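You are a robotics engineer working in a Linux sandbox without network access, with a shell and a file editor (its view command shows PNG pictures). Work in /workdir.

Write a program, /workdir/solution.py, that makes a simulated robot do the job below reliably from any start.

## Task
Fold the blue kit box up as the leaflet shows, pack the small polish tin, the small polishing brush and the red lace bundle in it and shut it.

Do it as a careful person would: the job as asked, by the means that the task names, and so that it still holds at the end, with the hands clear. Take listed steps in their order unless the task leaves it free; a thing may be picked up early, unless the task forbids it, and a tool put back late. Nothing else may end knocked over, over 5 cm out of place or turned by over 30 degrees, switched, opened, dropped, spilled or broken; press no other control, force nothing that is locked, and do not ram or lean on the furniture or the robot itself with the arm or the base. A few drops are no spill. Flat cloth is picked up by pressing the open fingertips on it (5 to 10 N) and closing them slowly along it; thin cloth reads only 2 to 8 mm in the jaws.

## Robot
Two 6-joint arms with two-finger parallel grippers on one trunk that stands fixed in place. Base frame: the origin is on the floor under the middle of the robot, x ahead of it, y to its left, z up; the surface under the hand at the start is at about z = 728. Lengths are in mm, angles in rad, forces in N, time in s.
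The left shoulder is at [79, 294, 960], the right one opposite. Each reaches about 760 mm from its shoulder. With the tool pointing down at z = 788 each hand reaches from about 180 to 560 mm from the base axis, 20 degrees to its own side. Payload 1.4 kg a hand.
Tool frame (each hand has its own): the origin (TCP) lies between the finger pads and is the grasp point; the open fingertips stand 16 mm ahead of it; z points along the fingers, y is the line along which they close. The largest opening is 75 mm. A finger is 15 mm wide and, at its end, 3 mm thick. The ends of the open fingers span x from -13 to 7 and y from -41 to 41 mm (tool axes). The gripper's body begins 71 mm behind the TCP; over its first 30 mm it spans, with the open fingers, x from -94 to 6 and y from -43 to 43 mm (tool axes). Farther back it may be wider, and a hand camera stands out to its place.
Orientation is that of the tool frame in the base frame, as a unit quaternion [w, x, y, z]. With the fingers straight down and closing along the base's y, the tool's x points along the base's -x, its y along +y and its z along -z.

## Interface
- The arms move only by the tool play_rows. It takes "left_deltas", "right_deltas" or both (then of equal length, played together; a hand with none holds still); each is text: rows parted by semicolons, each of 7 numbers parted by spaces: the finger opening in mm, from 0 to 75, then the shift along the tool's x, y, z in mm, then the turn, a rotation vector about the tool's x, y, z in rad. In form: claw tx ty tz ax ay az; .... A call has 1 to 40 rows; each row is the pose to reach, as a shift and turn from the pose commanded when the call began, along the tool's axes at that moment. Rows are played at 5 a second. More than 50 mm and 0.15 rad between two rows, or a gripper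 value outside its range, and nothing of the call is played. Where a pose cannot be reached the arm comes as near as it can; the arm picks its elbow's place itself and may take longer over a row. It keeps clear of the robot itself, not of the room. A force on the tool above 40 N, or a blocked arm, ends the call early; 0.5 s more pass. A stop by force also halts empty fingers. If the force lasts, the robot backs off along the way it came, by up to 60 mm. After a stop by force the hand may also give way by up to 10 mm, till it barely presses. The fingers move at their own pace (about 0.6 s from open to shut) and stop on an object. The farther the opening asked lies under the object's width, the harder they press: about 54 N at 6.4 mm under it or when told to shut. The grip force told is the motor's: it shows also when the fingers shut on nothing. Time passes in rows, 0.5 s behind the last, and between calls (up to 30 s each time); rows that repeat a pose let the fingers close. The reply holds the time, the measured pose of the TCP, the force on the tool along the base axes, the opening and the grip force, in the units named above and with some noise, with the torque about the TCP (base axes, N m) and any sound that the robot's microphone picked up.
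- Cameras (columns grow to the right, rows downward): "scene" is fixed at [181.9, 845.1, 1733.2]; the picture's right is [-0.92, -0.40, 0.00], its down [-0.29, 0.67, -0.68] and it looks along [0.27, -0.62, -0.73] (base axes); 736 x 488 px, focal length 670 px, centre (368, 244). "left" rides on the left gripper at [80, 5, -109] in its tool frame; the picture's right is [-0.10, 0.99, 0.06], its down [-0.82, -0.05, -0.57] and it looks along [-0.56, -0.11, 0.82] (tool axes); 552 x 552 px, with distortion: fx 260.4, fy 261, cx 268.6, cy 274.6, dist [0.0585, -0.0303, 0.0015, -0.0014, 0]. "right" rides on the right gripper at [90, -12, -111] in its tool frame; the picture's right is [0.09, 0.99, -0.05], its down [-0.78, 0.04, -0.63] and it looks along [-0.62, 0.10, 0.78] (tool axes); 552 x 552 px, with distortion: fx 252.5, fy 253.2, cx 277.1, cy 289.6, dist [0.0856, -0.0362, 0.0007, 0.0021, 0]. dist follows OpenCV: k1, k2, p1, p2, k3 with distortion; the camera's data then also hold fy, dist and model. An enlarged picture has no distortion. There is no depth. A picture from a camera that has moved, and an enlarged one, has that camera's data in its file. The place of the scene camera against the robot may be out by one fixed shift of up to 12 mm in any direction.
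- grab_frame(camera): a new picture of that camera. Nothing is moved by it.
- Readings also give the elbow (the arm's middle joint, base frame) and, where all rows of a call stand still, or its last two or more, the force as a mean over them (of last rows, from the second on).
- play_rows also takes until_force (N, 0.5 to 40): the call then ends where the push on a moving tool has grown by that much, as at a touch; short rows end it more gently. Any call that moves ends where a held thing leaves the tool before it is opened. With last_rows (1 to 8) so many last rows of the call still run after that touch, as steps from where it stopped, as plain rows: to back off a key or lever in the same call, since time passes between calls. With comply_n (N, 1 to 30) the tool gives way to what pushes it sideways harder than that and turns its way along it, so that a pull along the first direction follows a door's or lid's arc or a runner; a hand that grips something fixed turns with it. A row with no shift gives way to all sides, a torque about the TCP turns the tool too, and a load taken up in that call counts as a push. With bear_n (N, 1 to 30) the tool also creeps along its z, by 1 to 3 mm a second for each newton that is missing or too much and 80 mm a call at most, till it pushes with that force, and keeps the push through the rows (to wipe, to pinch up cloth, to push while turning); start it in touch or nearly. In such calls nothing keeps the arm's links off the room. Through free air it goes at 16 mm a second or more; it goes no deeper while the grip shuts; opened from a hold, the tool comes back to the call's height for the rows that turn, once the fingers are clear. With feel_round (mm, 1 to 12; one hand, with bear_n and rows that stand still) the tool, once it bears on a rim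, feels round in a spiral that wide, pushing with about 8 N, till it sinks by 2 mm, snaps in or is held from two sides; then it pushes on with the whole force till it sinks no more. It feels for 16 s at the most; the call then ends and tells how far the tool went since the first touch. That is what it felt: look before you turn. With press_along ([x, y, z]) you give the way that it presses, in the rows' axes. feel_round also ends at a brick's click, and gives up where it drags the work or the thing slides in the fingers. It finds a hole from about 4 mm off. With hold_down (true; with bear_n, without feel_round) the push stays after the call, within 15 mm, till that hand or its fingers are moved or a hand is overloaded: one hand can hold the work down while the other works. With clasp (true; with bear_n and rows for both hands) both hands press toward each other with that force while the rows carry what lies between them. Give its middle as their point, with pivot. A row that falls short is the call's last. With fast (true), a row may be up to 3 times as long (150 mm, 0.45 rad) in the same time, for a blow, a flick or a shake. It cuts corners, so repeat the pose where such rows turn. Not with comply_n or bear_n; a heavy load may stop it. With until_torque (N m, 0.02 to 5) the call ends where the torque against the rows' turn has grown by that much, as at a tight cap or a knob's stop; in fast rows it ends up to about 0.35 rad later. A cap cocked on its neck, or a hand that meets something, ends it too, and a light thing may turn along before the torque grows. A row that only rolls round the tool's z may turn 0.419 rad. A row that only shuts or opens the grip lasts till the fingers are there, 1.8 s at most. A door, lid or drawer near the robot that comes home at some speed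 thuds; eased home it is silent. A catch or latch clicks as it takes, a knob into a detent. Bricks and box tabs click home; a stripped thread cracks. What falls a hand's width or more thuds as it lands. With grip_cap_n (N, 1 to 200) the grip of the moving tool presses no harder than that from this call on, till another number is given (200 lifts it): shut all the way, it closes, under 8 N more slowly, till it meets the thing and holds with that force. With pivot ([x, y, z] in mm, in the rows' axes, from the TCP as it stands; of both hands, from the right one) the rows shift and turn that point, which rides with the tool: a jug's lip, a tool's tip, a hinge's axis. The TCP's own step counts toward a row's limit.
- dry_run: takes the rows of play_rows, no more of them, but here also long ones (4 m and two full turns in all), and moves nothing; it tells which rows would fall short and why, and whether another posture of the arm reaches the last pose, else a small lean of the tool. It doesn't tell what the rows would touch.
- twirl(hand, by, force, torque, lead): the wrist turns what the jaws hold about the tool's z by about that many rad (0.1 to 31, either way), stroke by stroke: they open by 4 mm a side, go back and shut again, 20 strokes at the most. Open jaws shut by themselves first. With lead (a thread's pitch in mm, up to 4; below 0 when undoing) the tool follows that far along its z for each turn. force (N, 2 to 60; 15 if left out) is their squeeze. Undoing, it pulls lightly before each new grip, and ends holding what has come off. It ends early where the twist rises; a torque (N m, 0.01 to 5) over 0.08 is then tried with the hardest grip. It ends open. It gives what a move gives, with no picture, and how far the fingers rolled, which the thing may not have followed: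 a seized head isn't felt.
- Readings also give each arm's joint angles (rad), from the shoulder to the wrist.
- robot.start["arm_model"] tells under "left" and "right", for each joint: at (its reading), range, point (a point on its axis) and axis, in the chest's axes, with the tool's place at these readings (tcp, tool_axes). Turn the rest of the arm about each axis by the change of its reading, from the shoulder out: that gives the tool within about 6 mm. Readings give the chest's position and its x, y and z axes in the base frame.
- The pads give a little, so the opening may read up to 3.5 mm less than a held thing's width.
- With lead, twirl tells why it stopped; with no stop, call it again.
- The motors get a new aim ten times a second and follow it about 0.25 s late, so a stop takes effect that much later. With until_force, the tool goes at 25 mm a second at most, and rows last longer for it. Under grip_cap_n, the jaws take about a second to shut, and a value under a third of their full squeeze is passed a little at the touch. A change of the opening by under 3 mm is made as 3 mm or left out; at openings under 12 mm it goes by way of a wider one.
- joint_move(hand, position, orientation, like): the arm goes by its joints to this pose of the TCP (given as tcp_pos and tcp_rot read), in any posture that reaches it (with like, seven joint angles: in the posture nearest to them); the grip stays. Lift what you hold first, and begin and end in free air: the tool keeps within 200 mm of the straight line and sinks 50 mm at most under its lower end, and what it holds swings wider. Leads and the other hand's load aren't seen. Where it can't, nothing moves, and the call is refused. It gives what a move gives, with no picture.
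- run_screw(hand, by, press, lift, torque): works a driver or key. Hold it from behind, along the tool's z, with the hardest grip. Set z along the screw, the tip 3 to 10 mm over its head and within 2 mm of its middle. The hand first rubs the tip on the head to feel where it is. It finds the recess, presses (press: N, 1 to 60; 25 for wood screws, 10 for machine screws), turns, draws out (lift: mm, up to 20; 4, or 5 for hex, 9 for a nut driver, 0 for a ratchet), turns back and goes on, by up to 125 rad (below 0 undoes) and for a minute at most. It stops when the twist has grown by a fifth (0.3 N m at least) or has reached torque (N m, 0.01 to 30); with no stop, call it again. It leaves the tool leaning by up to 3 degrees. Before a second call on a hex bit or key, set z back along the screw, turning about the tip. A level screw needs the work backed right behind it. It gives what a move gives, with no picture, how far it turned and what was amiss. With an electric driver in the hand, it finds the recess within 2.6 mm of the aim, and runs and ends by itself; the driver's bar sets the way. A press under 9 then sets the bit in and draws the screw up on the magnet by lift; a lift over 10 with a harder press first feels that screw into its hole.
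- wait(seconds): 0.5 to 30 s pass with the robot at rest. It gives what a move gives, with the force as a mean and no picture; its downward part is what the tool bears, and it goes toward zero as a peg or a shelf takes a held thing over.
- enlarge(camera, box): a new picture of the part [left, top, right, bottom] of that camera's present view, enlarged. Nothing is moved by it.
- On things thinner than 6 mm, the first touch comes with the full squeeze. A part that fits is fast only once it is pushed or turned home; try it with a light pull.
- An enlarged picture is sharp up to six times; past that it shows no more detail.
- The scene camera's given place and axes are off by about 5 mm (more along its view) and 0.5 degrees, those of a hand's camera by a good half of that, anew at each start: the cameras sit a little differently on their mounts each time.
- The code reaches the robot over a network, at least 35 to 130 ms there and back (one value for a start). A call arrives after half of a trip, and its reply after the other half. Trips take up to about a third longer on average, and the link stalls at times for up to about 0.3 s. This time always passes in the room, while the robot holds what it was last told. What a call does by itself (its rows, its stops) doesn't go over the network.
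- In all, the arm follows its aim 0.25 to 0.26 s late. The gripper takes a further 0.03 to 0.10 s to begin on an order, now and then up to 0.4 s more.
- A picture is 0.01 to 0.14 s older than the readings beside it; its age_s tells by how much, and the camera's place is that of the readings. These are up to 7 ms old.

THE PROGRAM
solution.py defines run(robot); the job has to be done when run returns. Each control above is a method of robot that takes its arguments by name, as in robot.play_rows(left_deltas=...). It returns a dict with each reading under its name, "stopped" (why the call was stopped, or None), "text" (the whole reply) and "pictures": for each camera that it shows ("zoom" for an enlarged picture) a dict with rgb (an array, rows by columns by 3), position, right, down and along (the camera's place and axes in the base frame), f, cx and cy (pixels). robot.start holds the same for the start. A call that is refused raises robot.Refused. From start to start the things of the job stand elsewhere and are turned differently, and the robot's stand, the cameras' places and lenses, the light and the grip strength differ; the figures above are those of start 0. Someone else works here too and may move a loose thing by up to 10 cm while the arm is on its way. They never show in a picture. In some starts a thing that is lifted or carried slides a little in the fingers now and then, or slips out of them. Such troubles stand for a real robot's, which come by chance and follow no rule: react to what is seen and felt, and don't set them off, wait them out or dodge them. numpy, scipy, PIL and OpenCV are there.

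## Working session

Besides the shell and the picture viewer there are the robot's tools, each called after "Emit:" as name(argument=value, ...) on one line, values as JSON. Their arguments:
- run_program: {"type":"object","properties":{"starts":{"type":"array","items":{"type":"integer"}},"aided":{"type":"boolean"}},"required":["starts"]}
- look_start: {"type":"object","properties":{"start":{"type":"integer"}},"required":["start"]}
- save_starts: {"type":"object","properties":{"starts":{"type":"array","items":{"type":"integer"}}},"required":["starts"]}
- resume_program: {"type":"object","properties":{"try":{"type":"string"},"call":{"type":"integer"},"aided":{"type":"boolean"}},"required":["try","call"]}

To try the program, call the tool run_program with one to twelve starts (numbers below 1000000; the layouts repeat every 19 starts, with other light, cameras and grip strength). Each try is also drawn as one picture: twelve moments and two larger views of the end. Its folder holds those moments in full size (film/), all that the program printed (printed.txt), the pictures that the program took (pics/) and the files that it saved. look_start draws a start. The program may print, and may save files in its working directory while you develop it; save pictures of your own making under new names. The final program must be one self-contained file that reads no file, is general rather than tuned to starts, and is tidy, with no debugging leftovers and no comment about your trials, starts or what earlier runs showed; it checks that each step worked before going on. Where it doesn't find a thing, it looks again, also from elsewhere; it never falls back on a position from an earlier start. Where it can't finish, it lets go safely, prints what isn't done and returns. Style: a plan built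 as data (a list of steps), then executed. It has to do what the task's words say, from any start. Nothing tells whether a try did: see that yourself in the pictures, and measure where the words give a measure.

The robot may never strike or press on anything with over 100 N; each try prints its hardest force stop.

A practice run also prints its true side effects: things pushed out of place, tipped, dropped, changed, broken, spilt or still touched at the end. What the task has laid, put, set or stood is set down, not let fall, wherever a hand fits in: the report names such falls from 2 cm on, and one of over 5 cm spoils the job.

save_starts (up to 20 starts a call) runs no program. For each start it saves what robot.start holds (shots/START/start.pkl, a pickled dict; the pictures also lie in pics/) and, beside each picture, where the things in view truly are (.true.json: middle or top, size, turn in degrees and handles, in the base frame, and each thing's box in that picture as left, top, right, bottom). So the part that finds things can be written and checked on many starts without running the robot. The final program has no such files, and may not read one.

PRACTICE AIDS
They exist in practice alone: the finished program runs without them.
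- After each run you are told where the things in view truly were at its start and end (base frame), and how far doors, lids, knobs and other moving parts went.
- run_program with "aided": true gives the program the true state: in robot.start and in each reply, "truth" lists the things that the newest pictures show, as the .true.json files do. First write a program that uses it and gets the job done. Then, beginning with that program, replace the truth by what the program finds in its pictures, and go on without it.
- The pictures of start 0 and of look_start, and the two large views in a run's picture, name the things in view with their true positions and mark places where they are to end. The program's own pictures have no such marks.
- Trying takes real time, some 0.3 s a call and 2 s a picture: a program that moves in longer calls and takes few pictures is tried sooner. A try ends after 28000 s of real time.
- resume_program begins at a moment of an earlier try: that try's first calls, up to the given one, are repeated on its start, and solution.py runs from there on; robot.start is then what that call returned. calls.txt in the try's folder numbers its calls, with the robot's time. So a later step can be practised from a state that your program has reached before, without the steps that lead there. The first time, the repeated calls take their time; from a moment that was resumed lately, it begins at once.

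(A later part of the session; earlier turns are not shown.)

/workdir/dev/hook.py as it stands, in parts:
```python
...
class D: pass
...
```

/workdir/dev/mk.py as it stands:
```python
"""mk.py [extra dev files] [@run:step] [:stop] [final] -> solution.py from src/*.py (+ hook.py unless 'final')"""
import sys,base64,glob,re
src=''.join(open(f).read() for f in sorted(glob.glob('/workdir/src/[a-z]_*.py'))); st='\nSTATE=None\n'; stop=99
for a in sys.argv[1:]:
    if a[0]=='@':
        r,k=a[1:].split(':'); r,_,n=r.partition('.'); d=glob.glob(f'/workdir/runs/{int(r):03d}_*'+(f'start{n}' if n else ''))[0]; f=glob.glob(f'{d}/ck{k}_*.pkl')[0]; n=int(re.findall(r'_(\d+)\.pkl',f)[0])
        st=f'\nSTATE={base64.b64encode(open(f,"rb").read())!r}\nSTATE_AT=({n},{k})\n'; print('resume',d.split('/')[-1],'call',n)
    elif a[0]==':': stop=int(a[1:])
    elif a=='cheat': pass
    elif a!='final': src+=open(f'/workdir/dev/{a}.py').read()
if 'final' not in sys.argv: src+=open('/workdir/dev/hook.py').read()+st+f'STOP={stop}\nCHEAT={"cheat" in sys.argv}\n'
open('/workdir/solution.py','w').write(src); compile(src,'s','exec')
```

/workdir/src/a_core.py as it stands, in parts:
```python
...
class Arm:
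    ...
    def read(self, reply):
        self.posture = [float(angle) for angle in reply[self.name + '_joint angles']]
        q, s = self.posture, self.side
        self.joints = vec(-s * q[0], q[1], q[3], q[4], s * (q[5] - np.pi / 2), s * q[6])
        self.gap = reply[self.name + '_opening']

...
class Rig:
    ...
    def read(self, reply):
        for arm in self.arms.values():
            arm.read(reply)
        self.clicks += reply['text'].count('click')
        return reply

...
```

View /workdir/runs/079_start305/film.png

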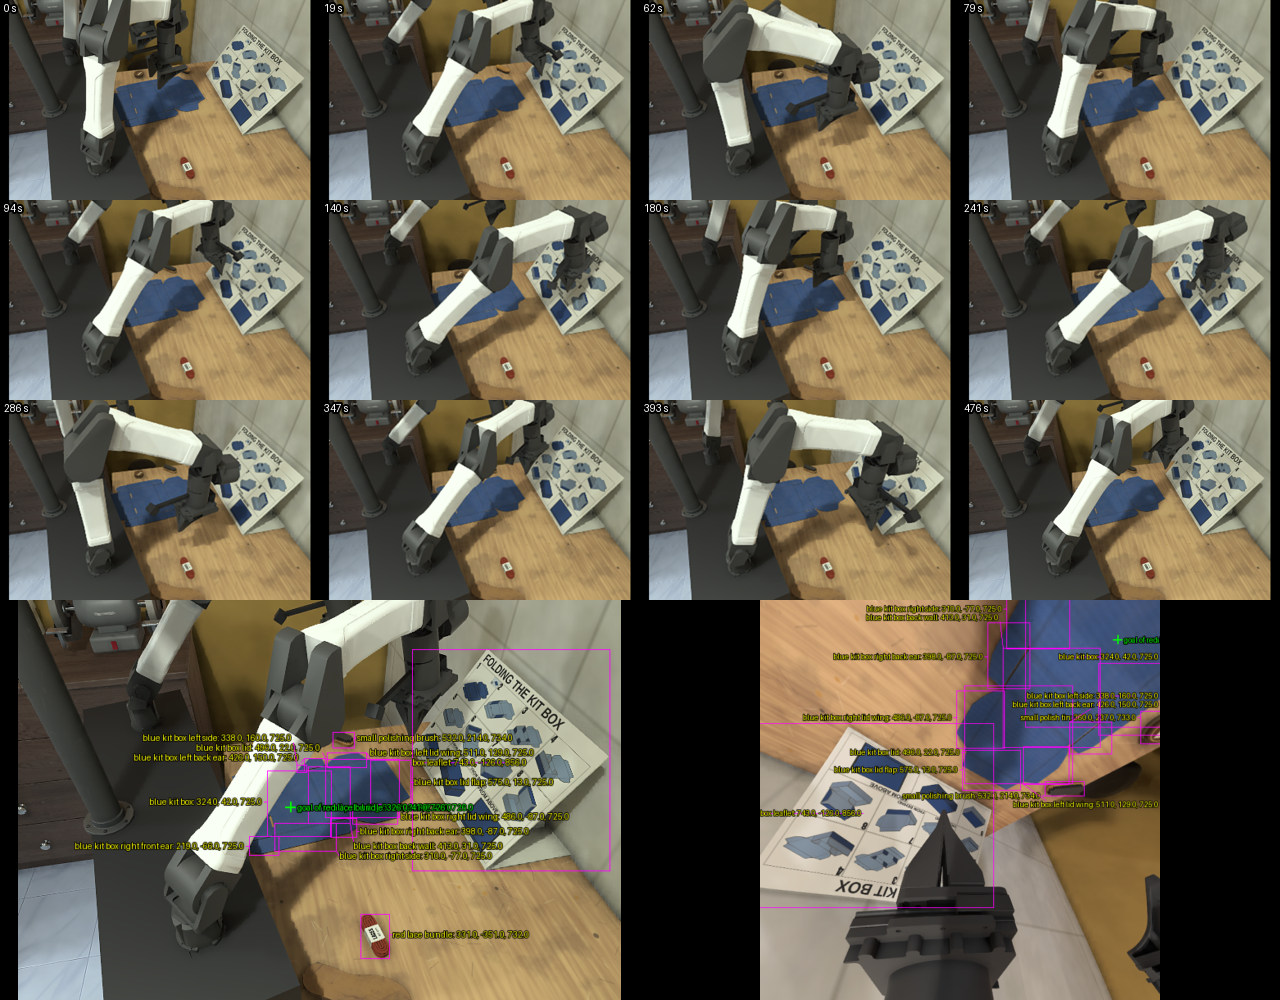

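```bash
cd /workdir && cat dev/hook.py && cat dev/lib.py && cat dev/t23.py dev/ds.py && free -m && nproc
```

```text
# ---- dev hook
import pickle,base64,io,types,sys,time
np.set_printoptions(precision=1,suppress=True,linewidth=200)
SHORT=lambda n:''.join(w[0] for w in n.split())
TNAME=lambda c:'blue kit box '+c.replace('wing','lid wing').replace('flap','lid flap')
NAMES={'polish tin':'small polish tin','polishing brush':'small polishing brush','lace bundle':'red lace bundle'}
class D: pass
def L(*a): print(*a,file=D.log,flush=True)
def print(*a,_p=print,**k):
    _p(*a,**k)
    if 'file' not in k: L(*a)
class Count:
    def __init__(s,r): s.r=r; s.n=0; s.start=r.start; s.Refused=r.Refused; s.truth={}; s.note(r.start); s.clock=0
    def note(s,r):
        s.seen={t['name']:t for t in r.get('truth') or []}; s.truth.update(s.seen); s.clock=r.get('clock',s.__dict__.get('clock'))
        for h in HANDS:
            if h+'_force' in r: s.__dict__.setdefault('force',{})[h]=np.linalg.norm(r[h+'_force'])
        for l in r.get('text','').split('\n'):
            if 'heard' in l or 'stopped' in l or 'out of reach' in l: L('  >>',l[:260])
        return r
    def __getattr__(s,k):
        def f(**kw): s.n+=1; return s.note(getattr(s.r,k)(**kw))
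        return f
class P(pickle.Pickler):
    def persistent_id(s,o):
        if isinstance(o,Count): return 'robot'
        if isinstance(o,(type,types.FunctionType)) and globals().get(o.__name__) is o: return o.__name__
        if isinstance(o,Thing): return [k for k in ('TIN','BRUSH','LACES') if globals()[k] is o][0]
class U(pickle.Unpickler):
    def persistent_load(s,k): return D.robot if k=='robot' else globals()[k]
def dumps(o):
    import zlib
    f=io.BytesIO(); P(f,4).dump(o); return zlib.compress(f.getvalue())
def true_box(job):
    T=D.robot.truth; b=T.get('blue kit box')
    if not b: return None
    yaw=b['yaw']; ax=D.robot.seen.get('blue kit box front wall',{}).get('axis')
    if ax: yaw+=wrap(np.degrees(np.arctan2(ax[1],ax[0]))+180-yaw)
    return Box((*b['centre'][:2],b['foot_top_z'][0]),yaw,{c:T.get(TNAME(c),{}).get('now',0) for c in CREASES})
def compare(job,tag=''):
    t=true_box(job); b=job.box
    if b is None: return
    if t is None: return L('  fit',tag,b.origin,'%.1f'%b.yaw,' '.join('%s=%.0f'%(SHORT(c),b.angles[c]) for c in CREASES if abs(b.angles[c])>2))
    L('  fit',tag,t.origin,'%.1f'%t.yaw,'err',b.origin-t.origin,'%.1f'%wrap(b.yaw-t.yaw),' '.join('%s=%.0f'%(SHORT(c),t.angles[c])+('(%+.0f)'%(b.angles[c]-t.angles[c]) if abs(b.angles[c]-t.angles[c])>2.5 else '') for c in CREASES if abs(t.angles[c])>2 or abs(b.angles[c])>2.5))
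def wrapm(cls,name):
    def deco(f):
        old=getattr(cls,name); setattr(cls,name,lambda s,*a,**k:f(old,s,*a,**k))
    return deco
@wrapm(Rig,'move')
def _(old,rig,paths,*a,**k):
    job=D.job; fr=sys._getframe(2); who=[]
    while fr and fr.f_code.co_name not in('succeeds','attempt','run'):
        if fr.f_code.co_name not in('move','go','to','<lambda>','_'): who.append(fr.f_code.co_name[:9])
        fr=fr.f_back
    fine=subdivide({h:a.goal for h,a in rig.arms.items()},paths,20,.1); B={h:[rig.arms[h].balls(g) for g in fine[h]] for h in fine}; n=len(next(iter(B.values()))); warn=''
    bc=min(body_clearance(b) for h in B for b in B[h]); ac=min(clearance(*[B[h][i] if h in B else rig.arms[h].balls(rig.arms[h].goal) for h in HANDS]) for i in range(n))
    if bc<3: warn+=' !!body%.0f'%bc
    if ac<0: warn+=' !!arms%.0f'%ac
    for h in fine:
        q=np.array([rig.arms[h].solve(g) for g in fine[h]]); ex=np.maximum(q-JOINT_HIGH,JOINT_LOW-q).max(0)
        if ex.max()>0: warn+=' !!%sJ%d+%.2f'%(h[0],ex.argmax()+1,ex.max())
    try: old(rig,paths,*a,**k)
    finally:
        s=''
        if job.box is not None:
            for h in paths:
                a=rig.arms[h]; r=lambda v:','.join('%.0f'%x for x in v)
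                s+=' %s(%s lag %s%s g%.1f)'%(h[0],r(job.where(h)),r(job.local(h,a.goal.tip-a.pose()[0])),' F '+r(job.local(h,a.goal.force)) if a.goal.force.any() else '',a.gap)
        warn+=''.join(' !!%sF%.0f'%(h[0],f) for h,f in D.robot.force.items() if f>36.5)
        s+=''.join(' %sF%.0f'%(h[0],f) for h,f in D.robot.force.items() if 28<f<=36.5)
        t=true_box(job)
        if t:
            s+=''.join(' %s=%.0f'%(SHORT(c),t.angles[c]) for c in CREASES if abs(t.angles[c]-D.last.angles[c])>1.5)
            for c in CREASES:
                if abs(t.angles[c]-D.last.angles[c])>1.5: D.last.angles[c]=t.angles[c]
            if np.linalg.norm((t.origin-D.last.origin)[:2])>1.5 or abs(t.yaw-D.last.yaw)>1: s+=' box%.0f,%.0f,%.1f'%(*t.origin[:2],t.yaw); D.last.origin,D.last.yaw=t.origin,t.yaw
        L('   ',D.robot.n,who[0] if who else '',s.replace('-0,','0,').replace('-0 ','0 ')+warn)
@wrapm(View,'__init__')
def _(old,v,pic,arm,other):
    old(v,pic,arm,other); v.n=D.robot.n
    D.shots[D.robot.n]=(arm.name,{k:x for k,x in pic.items() if k!='rgb'},{a.name:(a.joints,a.sense,a.gap,a.error) for a in (arm,other)},dict(D.robot.truth),dict(D.robot.seen),D.k,D.job.box and (D.job.box.origin.copy(),D.job.box.yaw,dict(D.job.box.angles)))
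    pickle.dump(D.shots,open('shots.pkl','wb'))
@wrapm(Job,'look')
def _(old,job,expected):
    D.looks[D.robot.n]=expected; pickle.dump(D.looks,open('looks.pkl','wb'))
    r=old(job,expected); compare(job,D.robot.n); t=true_box(job)
    if CHEAT and t: job.box=Box((*t.origin[:2]+job.__dict__.setdefault('off',job.box.origin[:2]-t.origin[:2]),job.box.origin[2]),t.yaw+job.__dict__.setdefault('offy',job.box.yaw-t.yaw),t.angles)
    return r
_attempt=attempt
def attempt(job,step):
    D.job=job; D.k=k=PLAN.index(step); L('##',k,step.name,'t=%.0f'%D.robot.clock,'cpu %.0f'%time.process_time())
    if k>=STOP: raise StopIteration
    r=_attempt(job,step); compare(job,'end')
    if k==0: L('  stations',[s.origin[:2] for s in job.stations.values()],job.turning_point)
    open(f'ck{k+1}_{D.robot.n}.pkl','wb').write(dumps(job)); return r
def run(robot):
    import zlib
    D.log=open('log.txt','w'); D.robot=robot=Count(robot); D.last=Box((0,0,0),0); D.shots={}; D.looks={}; k=0
    if STATE: job=U(io.BytesIO(zlib.decompress(base64.b64decode(STATE)))).load(); robot.n,k=STATE_AT
    else: job=Job(robot)
    if not hasattr(job,'station'): job.station=None if k<5 else 'sides' if k<12 else 'front' if k<17 else 'lid'
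    try: execute(job,PLAN[k:])
    except StopIteration: pass
    L('## end t=%.0f'%robot.clock,'calls',robot.n)
_find_thing=find_thing
def find_thing(thing,views,grid,z,*a):
    p=_find_thing(thing,views,grid,z,*a); t=D.robot.truth.get(NAMES[thing.name])
    L('  find',thing.name,len(views),p and (p.at[:2],int(p.heading)),t and (t['centre'],t['yaw']),p and t and (p.at-t['centre'])[:2]); return p
"""offline: all of src/ in one namespace + helpers"""
import glob,pickle,json,time,sys
for f in sorted(glob.glob('/workdir/src/[a-y]_*.py')): exec(compile(open(f).read(),f,'exec'))
from util import sheet
np.set_printoptions(precision=1,suppress=True,linewidth=200)
STARTS=sorted(int(p.split('/')[-1]) for p in glob.glob('/workdir/shots/*'))
def truth(n):
    out={}
    for m in [k for k in STARTS if k%19==n%19 and k!=n]+[n]:
        for f in glob.glob(f'/workdir/shots/{m}/pics/*.true.json'):
            T=json.load(open(f)); T=T if isinstance(T,list) else T.get('things',T); out.update({t['name']:t for t in T})
    return out
def start_views(n):
    s=pickle.load(open(f'/workdir/shots/{n}/start.pkl','rb')); arms={h:Arm(h,s) for h in HANDS}
    return arms,[View(s['pictures'][h],arms[h],arms[OTHER[h]]) for h in HANDS]
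def draw(box,v,gain=1.0):
    im=np.clip(v.rgb*gain*(.6+.4*v.free[...,None])+(1-v.free[...,None])*[25,0,0],0,255).astype(np.uint8)
    p,o,*_=box.edges(v); px=v.project(p); met=v.find_edges(px,o,2)[1]
    for q,m in zip(np.rint(px).astype(int),met): im[q[1],q[0]]=(0,255,0) if m else (255,0,0)
    return im
def start_fit(n):
    arms,views=start_views(n)
    box=match_silhouette(Box((420,0,728),0),views,300,range(0,360,6))[0]
    S={v:match_silhouette(box,[v],60,range(-12,13,3)) for v in views}
    good={v:s[0] for v,s in S.items() if s[1]>9000}
    fit=Fit(box,list(good),[300,300,8,60]+[.01]*14,{a:np.diag(ERROR_SPREAD**2) for a in arms.values()})
    fit.pull_to(good); fit.follow_edges((16,12,8,5,3,3)); return arms,views,box
def true_in(box,n,name):
    T=truth(n); b=T['blue kit box']; t=T[name]; d=box.yaw-b['yaw']
    return box.origin+rot(Z,d)@(vec(*t['centre'])-b['centre'])*[1,1,0]+Z*t['size'][2],t['yaw']+d
NAMES={'tin':'small polish tin','brush':'small polishing brush','laces':'red lace bundle'}
def survey(n,run='051'):
    s=pickle.load(open(f'/workdir/shots/{n}/start.pkl','rb')); arms={h:Arm(h,s) for h in HANDS}; views=[]
    for h,pic,st in pickle.load(open(f'/workdir/runs/{run}_start{n}/survey.pkl','rb')):
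        for k,a in arms.items(): a.joints,a.sense,a.gap=st[k]
        views.append(View(pic,arms[h],arms[OTHER[h]]))
    box=match_silhouette(Box((420,0,728),0),views,300,range(0,360,6))[0]
    S={v:match_silhouette(box,[v],60,range(-12,13,3)) for v in views}
    good={v:s[0] for v,s in S.items() if s[1]>9000}
    fit=Fit(box,list(good),[300,300,8,60]+[.01]*14,{a:np.diag(ERROR_SPREAD**2) for a in arms.values()})
    fit.pull_to(good); fit.follow_edges((16,12,8,5,3,3)); return arms,views,box
SURV=(97,100,106,113,117,129,130)
from PIL import Image
import io,zlib
def rundir(r):
    r,_,n=str(r).partition('.'); return glob.glob(f'/workdir/runs/{int(r):03d}_*'+(f'start{n}' if n else ''))[0]
def run_shots(r): return pickle.load(open(rundir(r)+'/shots.pkl','rb'))
S0=pickle.load(open('/workdir/shots/0/start.pkl','rb'))
def run_views(r,calls,arms=None,errors=True):
    S=run_shots(r); arms=arms or {h:Arm(h,S0) for h in HANDS}; out=[]; F=sorted(glob.glob(rundir(r)+'/pics/*.png'),key=lambda f:int(f.split('/')[-1].split('_')[0]))
    for n in calls:
        h,pic,st,T,seen,k,box=S[n]
        for g,a in arms.items():
            a.joints,a.sense,a.gap,e=st[g]
            if errors: a.error=e
        f=[f for f in F if f.endswith(h+'.png') and np.abs(vec(*json.load(open(f[:-4]+'.json'))['position'])-pic['position']).max()<.051]
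        f=min(f,key=lambda f:abs(int(f.split('/')[-1].split('_')[0])-n))
        v=View(dict(pic,rgb=np.array(Image.open(f).convert('RGB'))),arms[h],arms[OTHER[h]]); v.T,v.seen,v.box,v.n,v.file=T,seen,box and Box(*box),n,f; out.append(v)
    return arms,out
def step_calls(r,k): return [n for n,s in run_shots(r).items() if s[5]==k]
class U(pickle.Unpickler):
    def persistent_load(s,k): return None if k=='robot' else globals()[k]
def ck(r,k): return U(io.BytesIO(zlib.decompress(open(glob.glob(f'{rundir(r)}/ck{k}_*.pkl')[0],'rb').read()))).load()
from scipy.spatial import ConvexHull
def finger_room(g,angles,zmin=10):
    """box-frame goal (right hand) -> least distance of raised card rims to the fingers"""
    b=Box((0,0,0),0,{**dict.fromkeys(CREASES,0),**angles}); P=np.concatenate([PANELS[n].rim@R.T+s for n,(R,s) in b.frames().items()]); P=(P[P[:,2]>zmin]-g.tip)@g.axes
    f=[(5,-1,1),(5,4,1),(-6,-1,1),(-6,4,1),(9,-2,-30),(8,14,-40),(6,-4,-80),(6,26,-80),(-60,-2,-68),(-60,24,-68)]
    return min((P@E[:,:3].T+E[:,3]).max(1).min() for s in (1,-1) for E in [ConvexHull([(x,s*(g.gap/2+y),z) for x,y,z in f]).equations])
exec(open('/workdir/dev/ds.py').read())
for th in [t for t in THINGS if t.name.split()[-1] in sys.argv[1:]]:
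    print(th.name); evaluate(th,th,verbose=4)
    if 'all' not in sys.argv: continue
    G={}
    for t,v,z,P,b,k in DS:
        if k==0: G.setdefault(t.split(':')[0],[]).append((v,z,P))
    for key,L in G.items():
        views=[l[0] for l in L][:12]; _,z,P=L[0]; grid=Grid((490,20),vec(310,570),3)
        if th.name not in P: continue
        t0=time.time(); top=likeness_maps(th,views,grid,z,np.arange(0,180,180 if th.round else 10)).max(0); s=''; rest=np.ones(grid.shape,bool)
        for o in THINGS:
            if o.name in P: d=np.linalg.norm(grid.xy-P[o.name][0],axis=-1); s+=' %s %.2f'%(o.name.split()[-1],top[d<35].max()); rest&=d>35
        c=np.unravel_index((top*rest).argmax(),top.shape); print('  ',key,s,'else %.2f'%top[c],grid.xy[c],'%.0fs'%(time.time()-t0))
exec(open('/workdir/dev/lib.py').read())
class SV(View):
    def __init__(s,d):
        s.d=d; s.focal,s.centre,s.distortion=d['focal'],d['centre'],d['dist']
    rgb=property(lambda s:s.d['rgb'].astype(np.float32)); free=property(lambda s:s.d['free'].astype(np.float32)); tint=property(lambda s:s.d['tint'].astype(np.float32))
    def camera(s): return s.d['eye'],s.d['axes']
DS=[(t,SV(d),z,P,Box(*b),k) for t,d,z,P,b,k in pickle.load(open('/workdir/dev/things.pkl','rb'))]
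def shows(th,v,z,P,steep=.7):
    if th.name not in P: return False
    xy,h,size=P[th.name]; o=Place(vec(*xy,z),h).outline(th,4); eye=v.camera()[0]
    return (sample(v.free,v.project(np.c_[o,np.full(len(o),z+th.size[2])]))>.5).all() and (eye[2]-z)/np.linalg.norm(eye-vec(*xy,z))>steep
def crop(th,v,z,P,R=(62,40),cell=1):
    xy,h,size=P[th.name]; g=Grid((0,0),vec(*R),cell); pts=g.at(0)@rot(Z,h).T+vec(*xy,z+th.size[2]-3); return np.uint8(sample(v.rgb,v.project(pts)))
def evaluate(th,base,lm=None,R=120,verbose=8,sel=None):
    """true score vs best false score in single views"""
    lm=lm or likeness_maps; rows=[]
    for t,v,z,P,b,k in DS:
        if not shows(base,v,z,P,.75) or t in('s111l',) or t.startswith('68.27') and k>21 and int(t.split(':')[1])>420 or sel and not sel(t,k): continue
        xy,h,_=P[base.name]; grid=Grid(xy+(1.1,-1.3),R,3); H=np.arange(0,180,180 if th.round else 10)
        others=[Place(vec(*P[o.name][0],z),P[o.name][1]).outline(o) for o in THINGS if o is not base and o.name in P]
        m=lm(th,[v],grid,z,H)*(distance_to(grid.paint(others),grid)>5); d=np.linalg.norm(grid.xy-xy,axis=-1); top=m.max(0)
        near=np.where(d<12,top,-9); far=np.where(d>=15,top,-9); c=np.unravel_index(near.argmax(),d.shape); f=np.unravel_index(far.argmax(),d.shape)
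        far2=np.where(d>=45,top,-9)
        rows.append((near.max()-far.max(),t,near.max(),far.max(),far2.max(),grid.xy[c]-xy,grid.xy[f]-xy))
    rows.sort(key=lambda r:r[0]); A=np.array([r[2:5] for r in rows])
    print(len(rows),'wrong',sum(r[0]<0 for r in rows),'true pct',np.percentile(A[:,0],(0,5,20,50)).round(2).tolist(),'false(>45) pct',np.percentile(A[:,2],(50,80,95,100)).round(2).tolist())
    for r in rows[:verbose]: print('   %-10s true %.2f false %.2f %.2f'%r[1:5],r[5],r[6])
    return rows
               total        used        free      shared  buff/cache   available
Mem:            3984         375        3495          13         351        3609
Swap:              0           0           0
2
```

```bash
cd /workdir && python3 - <<'EOF'
s=open('dev/hook.py').read()
s=s.replace("import pickle,base64,io,types,sys,time","import pickle,base64,io,types,sys,time,resource,faulthandler")
s=s.replace("'cpu %.0f'%time.process_time())","'cpu %.0f'%time.process_time(),'rss %.0f'%(resource.getrusage(resource.RUSAGE_SELF).ru_maxrss/1024))")
s=s.replace("D.log=open('log.txt','w'); ","D.log=open('log.txt','w'); faulthandler.enable(D.log); ")
open('dev/hook.py','w').write(s)
EOF
python3 dev/mk.py; ls runs/079_start304/pics | wc -l; ls -la runs/079_start304 runs/079_start305 | head -30; cat runs/079_start305/calls.txt | head -24
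```

```text
30
runs/079_start304:
total 1252
drwxr-xr-x   4 agent agent    4096 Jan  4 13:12 .
drwxr-xr-x 149 agent agent    4096 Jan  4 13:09 ..
-rw-r--r--   1 agent agent     357 Jan  1  1970 calls.txt
drwxr-xr-x   2 agent agent    4096 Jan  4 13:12 film
-rw-r--r--   1 agent agent 1155627 Jan  1  1970 film.png
drwxr-xr-x   2 agent agent    4096 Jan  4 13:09 pics
-rw-r--r--   1 agent agent       0 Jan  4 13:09 printed.txt
-rw-r--r--   1 agent agent  100905 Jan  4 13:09 solution.py

runs/079_start305:
total 1680
drwxr-xr-x   4 agent agent    4096 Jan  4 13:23 .
drwxr-xr-x 149 agent agent    4096 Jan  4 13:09 ..
-rw-r--r--   1 agent agent    4313 Jan  1  1970 calls.txt
drwxr-xr-x   2 agent agent    4096 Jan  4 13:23 film
-rw-r--r--   1 agent agent 1577520 Jan  1  1970 film.png
drwxr-xr-x   2 agent agent   12288 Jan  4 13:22 pics
-rw-r--r--   1 agent agent    1075 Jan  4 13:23 printed.txt
-rw-r--r--   1 agent agent  100905 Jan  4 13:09 solution.py
1 3.0 s play_rows
2 3.1 s grab_frame
3 3.2 s grab_frame
4 6.8 s play_rows
5 6.9 s grab_frame
6 7.0 s grab_frame
7 11.8 s play_rows
8 11.9 s grab_frame
9 12.0 s grab_frame
10 15.0 s play_rows
11 15.1 s grab_frame
12 15.2 s grab_frame
13 18.8 s play_rows
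14 18.9 s grab_frame
15 18.9 s grab_frame
16 22.0 s play_rows
17 22.1 s grab_frame
18 22.2 s grab_frame
19 56.9 s play_rows
20 57.0 s grab_frame
21 58.8 s play_rows
22 60.8 s play_rows
23 62.4 s play_rows
24 64.5 s play_rows
```

Emit:
run_program(starts=[304,305,306,307], aided=true)

```text
start 304: the program ran to its end; ended at 1288 s after 529 calls; force stops 0; side effects: none; picture: runs/080_start304/film.png
truly, at the start (base frame, mm): blue kit box middle [490.0, 49.0, 730.0], turned -58.0 degrees; small polish tin middle [587.0, 336.0, 738.0], turned 116.0 degrees; blue kit box inside top [491.0, 50.0, 731.0], turned -58.0 degrees; small polishing brush middle [352.0, -152.0, 739.0], turned -122.0 degrees; red lace bundle middle [429.0, 255.0, 737.0], turned 124.0 degrees; blue kit box inner wall middle [371.0, -26.0, 730.0], turned to 0.0 degrees (shut 90.0, open 0.0); blue kit box wall top middle [393.0, -13.0, 730.0], turned to -0.0 degrees (shut 90.0, open 0.0); blue kit box left front ear middle [348.0, 100.0, 730.0], turned to -0.0 degrees (shut 90.0, open 0.0); blue kit box front wall middle [414.0, 1.0, 730.0], turned to -0.0 degrees (shut 90.0, open 0.0); blue kit box left side middle [426.0, 150.0, 730.0], turned to 0.0 degrees (shut 90.0, open 0.0); blue kit box left back ear middle [501.0, 197.0, 730.0], turned to 0.0 degrees (shut 90.0, open 0.0); blue kit box right front ear middle [476.0, -100.0, 730.0], turned to -0.0 degrees (shut 90.0, open 0.0); blue kit box left lid wing middle [580.0, 235.0, 730.0], turned to 0.0 degrees (shut 90.0, open 0.0); blue kit box right side middle [554.0, -51.0, 730.0], turned to 0.0 degrees (shut 90.0, open 0.0); blue kit box back wall middle [565.0, 97.0, 730.0], turned to -0.0 degrees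 (shut 90.0, open 0.0); blue kit box lid middle [636.0, 142.0, 730.0], turned to -0.0 degrees (shut 90.0, open 0.0)
truly, at the end (base frame, mm): blue kit box middle [390.0, 1.0, 730.0], turned -91.0 degrees; red lock pin middle [288.0, -543.0, 737.0], turned -100.0 degrees; shaped foam pad middle [496.0, -303.0, 733.0], turned -23.0 degrees; small white sole middle [484.0, -453.0, 733.0], turned 1.0 degrees; blue kit box left side middle [392.0, 98.0, 752.0], turned to 89.4 degrees (shut 90.0, open 0.0); blue kit box left lid wing middle [396.0, 90.0, 757.0], turned to 99.0 degrees (shut 90.0, open 0.0); blue kit box left front ear middle [328.0, 70.0, 753.0], turned to 89.6 degrees (shut 90.0, open 0.0); blue kit box right side middle [388.0, -96.0, 752.0], turned to 89.8 degrees (shut 90.0, open 0.0); blue kit box right lid wing middle [392.0, -89.0, 757.0], turned to 97.2 degrees (shut 90.0, open 0.0); blue kit box wall top middle [326.0, 2.0, 775.0], turned to 89.2 degrees (shut 90.0, open 0.0); blue kit box front wall middle [323.0, 2.0, 752.0], turned to 89.3 degrees (shut 90.0, open 0.0); blue kit box lid flap middle [335.0, 2.0, 754.0], turned to 85.7 degrees (shut 90.0, open 0.0); cross beam middle [344.0, -652.0, 744.0], turned -96.0 degrees; blue kit box lid middle [397.0, 1.0, 773.0], turned to 93.9 degrees (shut 90.0, open 0.0); blue kit box back wall middle [457.0, -1.0, 752.0], turned to 87.3 degrees (shut 90.0, open 0.0)
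truly, parts that move: blue kit box inner wall turns from 90 (shut) to 0 (open) degrees: 0 at the start, 0 to 108.6 on the way, 89.9 at the end; blue kit box wall top turns from 90 (shut) to 0 (open) degrees: -0 at the start, -0 to 98.1 on the way, 89.2 at the end; blue kit box left front ear turns from 90 (shut) to 0 (open) degrees: -0 at the start, -27.9 to 154.4 on the way, 89.6 at the end; blue kit box front wall turns from 90 (shut) to 0 (open) degrees: -0 at the start, -0 to 90.7 on the way, 89.3 at the end; blue kit box left side turns from 90 (shut) to 0 (open) degrees: 0 at the start, 0 to 146.5 on the way, 89.4 at the end; blue kit box left back ear turns from 90 (shut) to 0 (open) degrees: 0 at the start, -27.9 to 156.5 on the way, 89.4 at the end; blue kit box right front ear turns from 90 (shut) to 0 (open) degrees: -0 at the start, -27.9 to 152.4 on the way, 89.6 at the end; blue kit box left lid wing turns from 90 (shut) to 0 (open) degrees: 0 at the start, 0 to 172 on the way, 99 at the end
The box is folded, packed and shut.

start 305: the program ran to its end; ended at 1191 s after 525 calls; force stops 0; side effects: none; picture: runs/080_start305/film.png
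truly, at the start (base frame, mm): blue kit box middle [324.0, 42.0, 725.0], turned -97.0 degrees; small polish tin middle [360.0, 237.0, 733.0], turned -152.0 degrees; blue kit box inside top [326.0, 41.0, 726.0], turned -97.0 degrees; small polishing brush middle [595.0, 180.0, 734.0], turned -62.0 degrees; red lace bundle middle [331.0, -351.0, 732.0], turned 87.0 degrees; blue kit box left side middle [338.0, 160.0, 725.0], turned to 0.0 degrees (shut 90.0, open 0.0); blue kit box left back ear middle [426.0, 150.0, 725.0], turned to 0.0 degrees (shut 90.0, open 0.0); blue kit box left front ear middle [246.0, 170.0, 725.0], turned to -0.0 degrees (shut 90.0, open 0.0); blue kit box right side middle [310.0, -77.0, 725.0], turned to 0.0 degrees (shut 90.0, open 0.0); blue kit box right back ear middle [398.0, -87.0, 725.0], turned to 0.0 degrees (shut 90.0, open 0.0); blue kit box right front ear middle [219.0, -66.0, 725.0], turned to -0.0 degrees (shut 90.0, open 0.0); blue kit box back wall middle [413.0, 31.0, 725.0], turned to -0.0 degrees (shut 90.0, open 0.0); blue kit box front wall middle [235.0, 52.0, 725.0], turned to -0.0 degrees (shut 90.0, open 0.0); blue kit box left lid wing middle [511.0, 129.0, 725.0], turned to 0.0 degrees (shut 90.0, open 0.0); blue kit box wall top middle [210.0, 55.0, 725.0], turned to -0.0 degrees (shut 90.0, open 0.0); blue kit box right lid wing middle [486.0, -87.0, 725.0], turned to 0.0 degrees (shut 90.0, open 0.0)
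truly, at the end (base frame, mm): blue kit box middle [366.0, 11.0, 725.0], turned -90.0 degrees; blue kit box inside top [367.0, 11.0, 726.0], turned -90.0 degrees; shaped foam pad middle [258.0, -422.0, 728.0], turned -41.0 degrees; blue kit box left side middle [366.0, 108.0, 747.0], turned to 89.7 degrees (shut 90.0, open 0.0); small white sole middle [287.0, -551.0, 728.0], turned -14.0 degrees; blue kit box left lid wing middle [371.0, 101.0, 751.0], turned to 98.6 degrees (shut 90.0, open 0.0); blue kit box right side middle [366.0, -85.0, 747.0], turned to 89.9 degrees (shut 90.0, open 0.0); blue kit box left front ear middle [302.0, 79.0, 747.0], turned to 89.6 degrees (shut 90.0, open 0.0); blue kit box right lid wing middle [370.0, -80.0, 751.0], turned to 91.9 degrees (shut 90.0, open 0.0); red lock pin middle [97.0, -496.0, 732.0], turned -92.0 degrees; blue kit box wall top middle [302.0, 11.0, 770.0], turned to 89.3 degrees (shut 90.0, open 0.0); blue kit box lid middle [373.0, 11.0, 768.0], turned to 94.2 degrees (shut 90.0, open 0.0); blue kit box lid flap middle [311.0, 11.0, 748.0], turned to 85.4 degrees (shut 90.0, open 0.0); blue kit box front wall middle [299.0, 11.0, 747.0], turned to 89.3 degrees (shut 90.0, open 0.0); blue kit box back wall middle [433.0, 11.0, 747.0], turned to 87.3 degrees (shut 90.0, open 0.0)
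truly, parts that move: blue kit box left side turns from 90 (shut) to 0 (open) degrees: 0 at the start, 0 to 146.9 on the way, 89.7 at the end; blue kit box left back ear turns from 90 (shut) to 0 (open) degrees: 0 at the start, -29 to 156.7 on the way, 89.4 at the end; blue kit box left front ear turns from 90 (shut) to 0 (open) degrees: -0 at the start, -29 to 150.5 on the way, 89.6 at the end; blue kit box right side turns from 90 (shut) to 0 (open) degrees: 0 at the start, 0 to 146.7 on the way, 89.9 at the end; blue kit box right back ear turns from 90 (shut) to 0 (open) degrees: 0 at the start, -28.2 to 157.3 on the way, 89.4 at the end; blue kit box right front ear turns from 90 (shut) to 0 (open) degrees: -0 at the start, -28.3 to 151.5 on the way, 89.6 at the end; blue kit box back wall turns from 90 (shut) to 0 (open) degrees: -0 at the start, -0.2 to 90.6 on the way, 87.3 at the end; blue kit box front wall turns from 90 (shut) to 0 (open) degrees: -0 at the start, -0 to 90.7 on the way, 89.3 at the end
The box is folded, packed and shut.

start 306: the program ran to its end; ended at 1318 s after 530 calls; force stops 0; side effects: none; picture: runs/080_start306/film.png
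truly, at the start (base frame, mm): blue kit box middle [401.0, -146.0, 736.0], turned -111.0 degrees; small polish tin middle [619.0, -14.0, 744.0], turned 15.0 degrees; blue kit box inside top [403.0, -146.0, 737.0], turned -111.0 degrees; small polishing brush middle [365.0, -393.0, 745.0], turned -65.0 degrees; red lace bundle middle [469.0, 147.0, 743.0], turned 63.0 degrees; blue kit box right front ear middle [273.0, -223.0, 736.0], turned to -0.0 degrees (shut 90.0, open 0.0); blue kit box right side middle [358.0, -257.0, 736.0], turned to 0.0 degrees (shut 90.0, open 0.0); blue kit box front wall middle [318.0, -113.0, 736.0], turned to -0.0 degrees (shut 90.0, open 0.0); blue kit box right back ear middle [441.0, -288.0, 736.0], turned to 0.0 degrees (shut 90.0, open 0.0); blue kit box wall top middle [294.0, -104.0, 736.0], turned to -0.0 degrees (shut 90.0, open 0.0); blue kit box inner wall middle [270.0, -95.0, 736.0], turned to -0.0 degrees (shut 90.0, open 0.0); blue kit box back wall middle [485.0, -178.0, 736.0], turned to -0.0 degrees (shut 90.0, open 0.0); blue kit box right lid wing middle [526.0, -310.0, 736.0], turned to 0.0 degrees (shut 90.0, open 0.0); shaped foam pad middle [386.0, -492.0, 739.0], turned 10.0 degrees; blue kit box left front ear middle [359.0, -1.0, 736.0], turned to -0.0 degrees (shut 90.0, open 0.0); blue kit box left side middle [444.0, -34.0, 736.0], turned to 0.0 degrees (shut 90.0, open 0.0)
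truly, at the end (base frame, mm): blue kit box middle [395.0, 11.0, 736.0], turned -90.0 degrees; small polishing brush middle [395.0, -43.0, 748.0], turned 0.0 degrees; shaped foam pad middle [386.0, -492.0, 739.0], turned 10.0 degrees; blue kit box left side middle [394.0, 107.0, 758.0], turned to 89.8 degrees (shut 90.0, open 0.0); blue kit box left lid wing middle [398.0, 100.0, 767.0], turned to 99.6 degrees (shut 90.0, open 0.0); blue kit box left front ear middle [331.0, 78.0, 758.0], turned to 89.6 degrees (shut 90.0, open 0.0); blue kit box right lid wing middle [399.0, -82.0, 766.0], turned to 88.0 degrees (shut 90.0, open 0.0); blue kit box right side middle [395.0, -86.0, 758.0], turned to 89.2 degrees (shut 90.0, open 0.0); red lock pin middle [227.0, -616.0, 743.0], turned -97.0 degrees; blue kit box wall top middle [331.0, 10.0, 781.0], turned to 89.3 degrees (shut 90.0, open 0.0); blue kit box lid flap middle [340.0, 10.0, 767.0], turned to 88.4 degrees (shut 90.0, open 0.0); blue kit box front wall middle [328.0, 10.0, 758.0], turned to 89.3 degrees (shut 90.0, open 0.0); blue kit box lid middle [402.0, 11.0, 783.0], turned to 90.7 degrees (shut 90.0, open 0.0); small white sole middle [389.0, -646.0, 739.0], turned -19.0 degrees; blue kit box back wall middle [463.0, 11.0, 758.0], turned to 87.0 degrees (shut 90.0, open 0.0)
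truly, parts that move: blue kit box right front ear turns from 90 (shut) to 0 (open) degrees: -0 at the start, -20.9 to 151.7 on the way, 89.6 at the end; blue kit box right side turns from 90 (shut) to 0 (open) degrees: 0 at the start, 0 to 143.5 on the way, 89.2 at the end; blue kit box front wall turns from 90 (shut) to 0 (open) degrees: -0 at the start, -0 to 91 on the way, 89.3 at the end; blue kit box right back ear turns from 90 (shut) to 0 (open) degrees: 0 at the start, -20.9 to 157.7 on the way, 89.3 at the end; blue kit box wall top turns from 90 (shut) to 0 (open) degrees: -0 at the start, -0 to 97.9 on the way, 89.3 at the end; blue kit box inner wall turns from 90 (shut) to 0 (open) degrees: -0 at the start, -0 to 109.7 on the way, 89.8 at the end; blue kit box back wall turns from 90 (shut) to 0 (open) degrees: -0 at the start, -0.3 to 90.6 on the way, 87 at the end; blue kit box right lid wing turns from 90 (shut) to 0 (open) degrees: 0 at the start, 0 to 151.7 on the way, 88 at the end
The box is folded, packed and shut.

start 307: the program ran to its end; ended at 1335 s after 597 calls; force stops 0; side effects: none; picture: runs/080_start307/film.png
truly, at the start (base frame, mm): blue kit box middle [260.0, 155.0, 724.0], turned -75.0 degrees; small polish tin middle [292.0, 358.0, 732.0], turned -107.0 degrees; blue kit box inside top [262.0, 156.0, 725.0], turned -75.0 degrees; small polishing brush middle [301.0, -183.0, 733.0], turned -64.0 degrees; red lace bundle middle [550.0, 427.0, 731.0], turned -175.0 degrees; blue kit box right side middle [292.0, 40.0, 724.0], turned to 0.0 degrees (shut 90.0, open 0.0); blue kit box right front ear middle [203.0, 16.0, 724.0], turned to -0.0 degrees (shut 90.0, open 0.0); blue kit box right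 back ear middle [377.0, 64.0, 724.0], turned to 0.0 degrees (shut 90.0, open 0.0); blue kit box left back ear middle [314.0, 294.0, 724.0], turned to 0.0 degrees (shut 90.0, open 0.0); blue kit box front wall middle [174.0, 132.0, 724.0], turned to -0.0 degrees (shut 90.0, open 0.0); blue kit box left lid wing middle [401.0, 307.0, 724.0], turned to 0.0 degrees (shut 90.0, open 0.0); blue kit box wall top middle [149.0, 125.0, 724.0], turned to -0.0 degrees (shut 90.0, open 0.0); blue kit box back wall middle [346.0, 179.0, 724.0], turned to -0.0 degrees (shut 90.0, open 0.0); blue kit box inner wall middle [125.0, 118.0, 724.0], turned to -0.0 degrees (shut 90.0, open 0.0); blue kit box left side middle [229.0, 270.0, 724.0], turned to 0.0 degrees (shut 90.0, open 0.0); blue kit box right lid wing middle [459.0, 97.0, 724.0], turned to 0.0 degrees (shut 90.0, open 0.0)
truly, at the end (base frame, mm): blue kit box middle [343.0, 20.0, 724.0], turned -90.0 degrees; blue kit box inside top [345.0, 20.0, 725.0], turned -90.0 degrees; red lock pin middle [255.0, -380.0, 731.0], turned -101.0 degrees; shaped foam pad middle [397.0, -260.0, 727.0], turned 13.0 degrees; small white sole middle [420.0, -374.0, 727.0], turned -10.0 degrees; blue kit box left side middle [344.0, 117.0, 746.0], turned to 89.5 degrees (shut 90.0, open 0.0); blue kit box left lid wing middle [348.0, 109.0, 751.0], turned to 98.6 degrees (shut 90.0, open 0.0); blue kit box right side middle [342.0, -77.0, 746.0], turned to 89.4 degrees (shut 90.0, open 0.0); blue kit box left front ear middle [280.0, 88.0, 747.0], turned to 89.6 degrees (shut 90.0, open 0.0); blue kit box right lid wing middle [347.0, -70.0, 751.0], turned to 96.0 degrees (shut 90.0, open 0.0); cross beam middle [330.0, -592.0, 738.0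], turned -85.0 degrees; blue kit box right front ear middle [279.0, -48.0, 747.0], turned to 89.6 degrees (shut 90.0, open 0.0); blue kit box wall top middle [280.0, 20.0, 769.0], turned to 89.6 degrees (shut 90.0, open 0.0); blue kit box lid middle [350.0, 20.0, 768.0], turned to 93.5 degrees (shut 90.0, open 0.0); blue kit box lid flap middle [288.0, 20.0, 749.0], turned to 86.0 degrees (shut 90.0, open 0.0); blue kit box front wall middle [276.0, 20.0, 746.0], turned to 89.3 degrees (shut 90.0, open 0.0)
truly, parts that move: blue kit box right side turns from 90 (shut) to 0 (open) degrees: 0 at the start, 0 to 146.4 on the way, 89.4 at the end; blue kit box right front ear turns from 90 (shut) to 0 (open) degrees: -0 at the start, -27.9 to 147.3 on the way, 89.6 at the end; blue kit box right back ear turns from 90 (shut) to 0 (open) degrees: 0 at the start, -27.9 to 154.9 on the way, 89.4 at the end; blue kit box left back ear turns from 90 (shut) to 0 (open) degrees: 0 at the start, -27 to 155.7 on the way, 89.4 at the end; blue kit box front wall turns from 90 (shut) to 0 (open) degrees: -0 at the start, -0 to 90.9 on the way, 89.3 at the end; blue kit box left lid wing turns from 90 (shut) to 0 (open) degrees: 0 at the start, 0 to 172 on the way, 98.6 at the end; blue kit box wall top turns from 90 (shut) to 0 (open) degrees: -0 at the start, -0 to 97.9 on the way, 89.6 at the end; blue kit box back wall turns from 90 (shut) to 0 (open) degrees: -0 at the start, -0.3 to 90.6 on the way, 87.3 at the end
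The box is folded, packed and shut.
```

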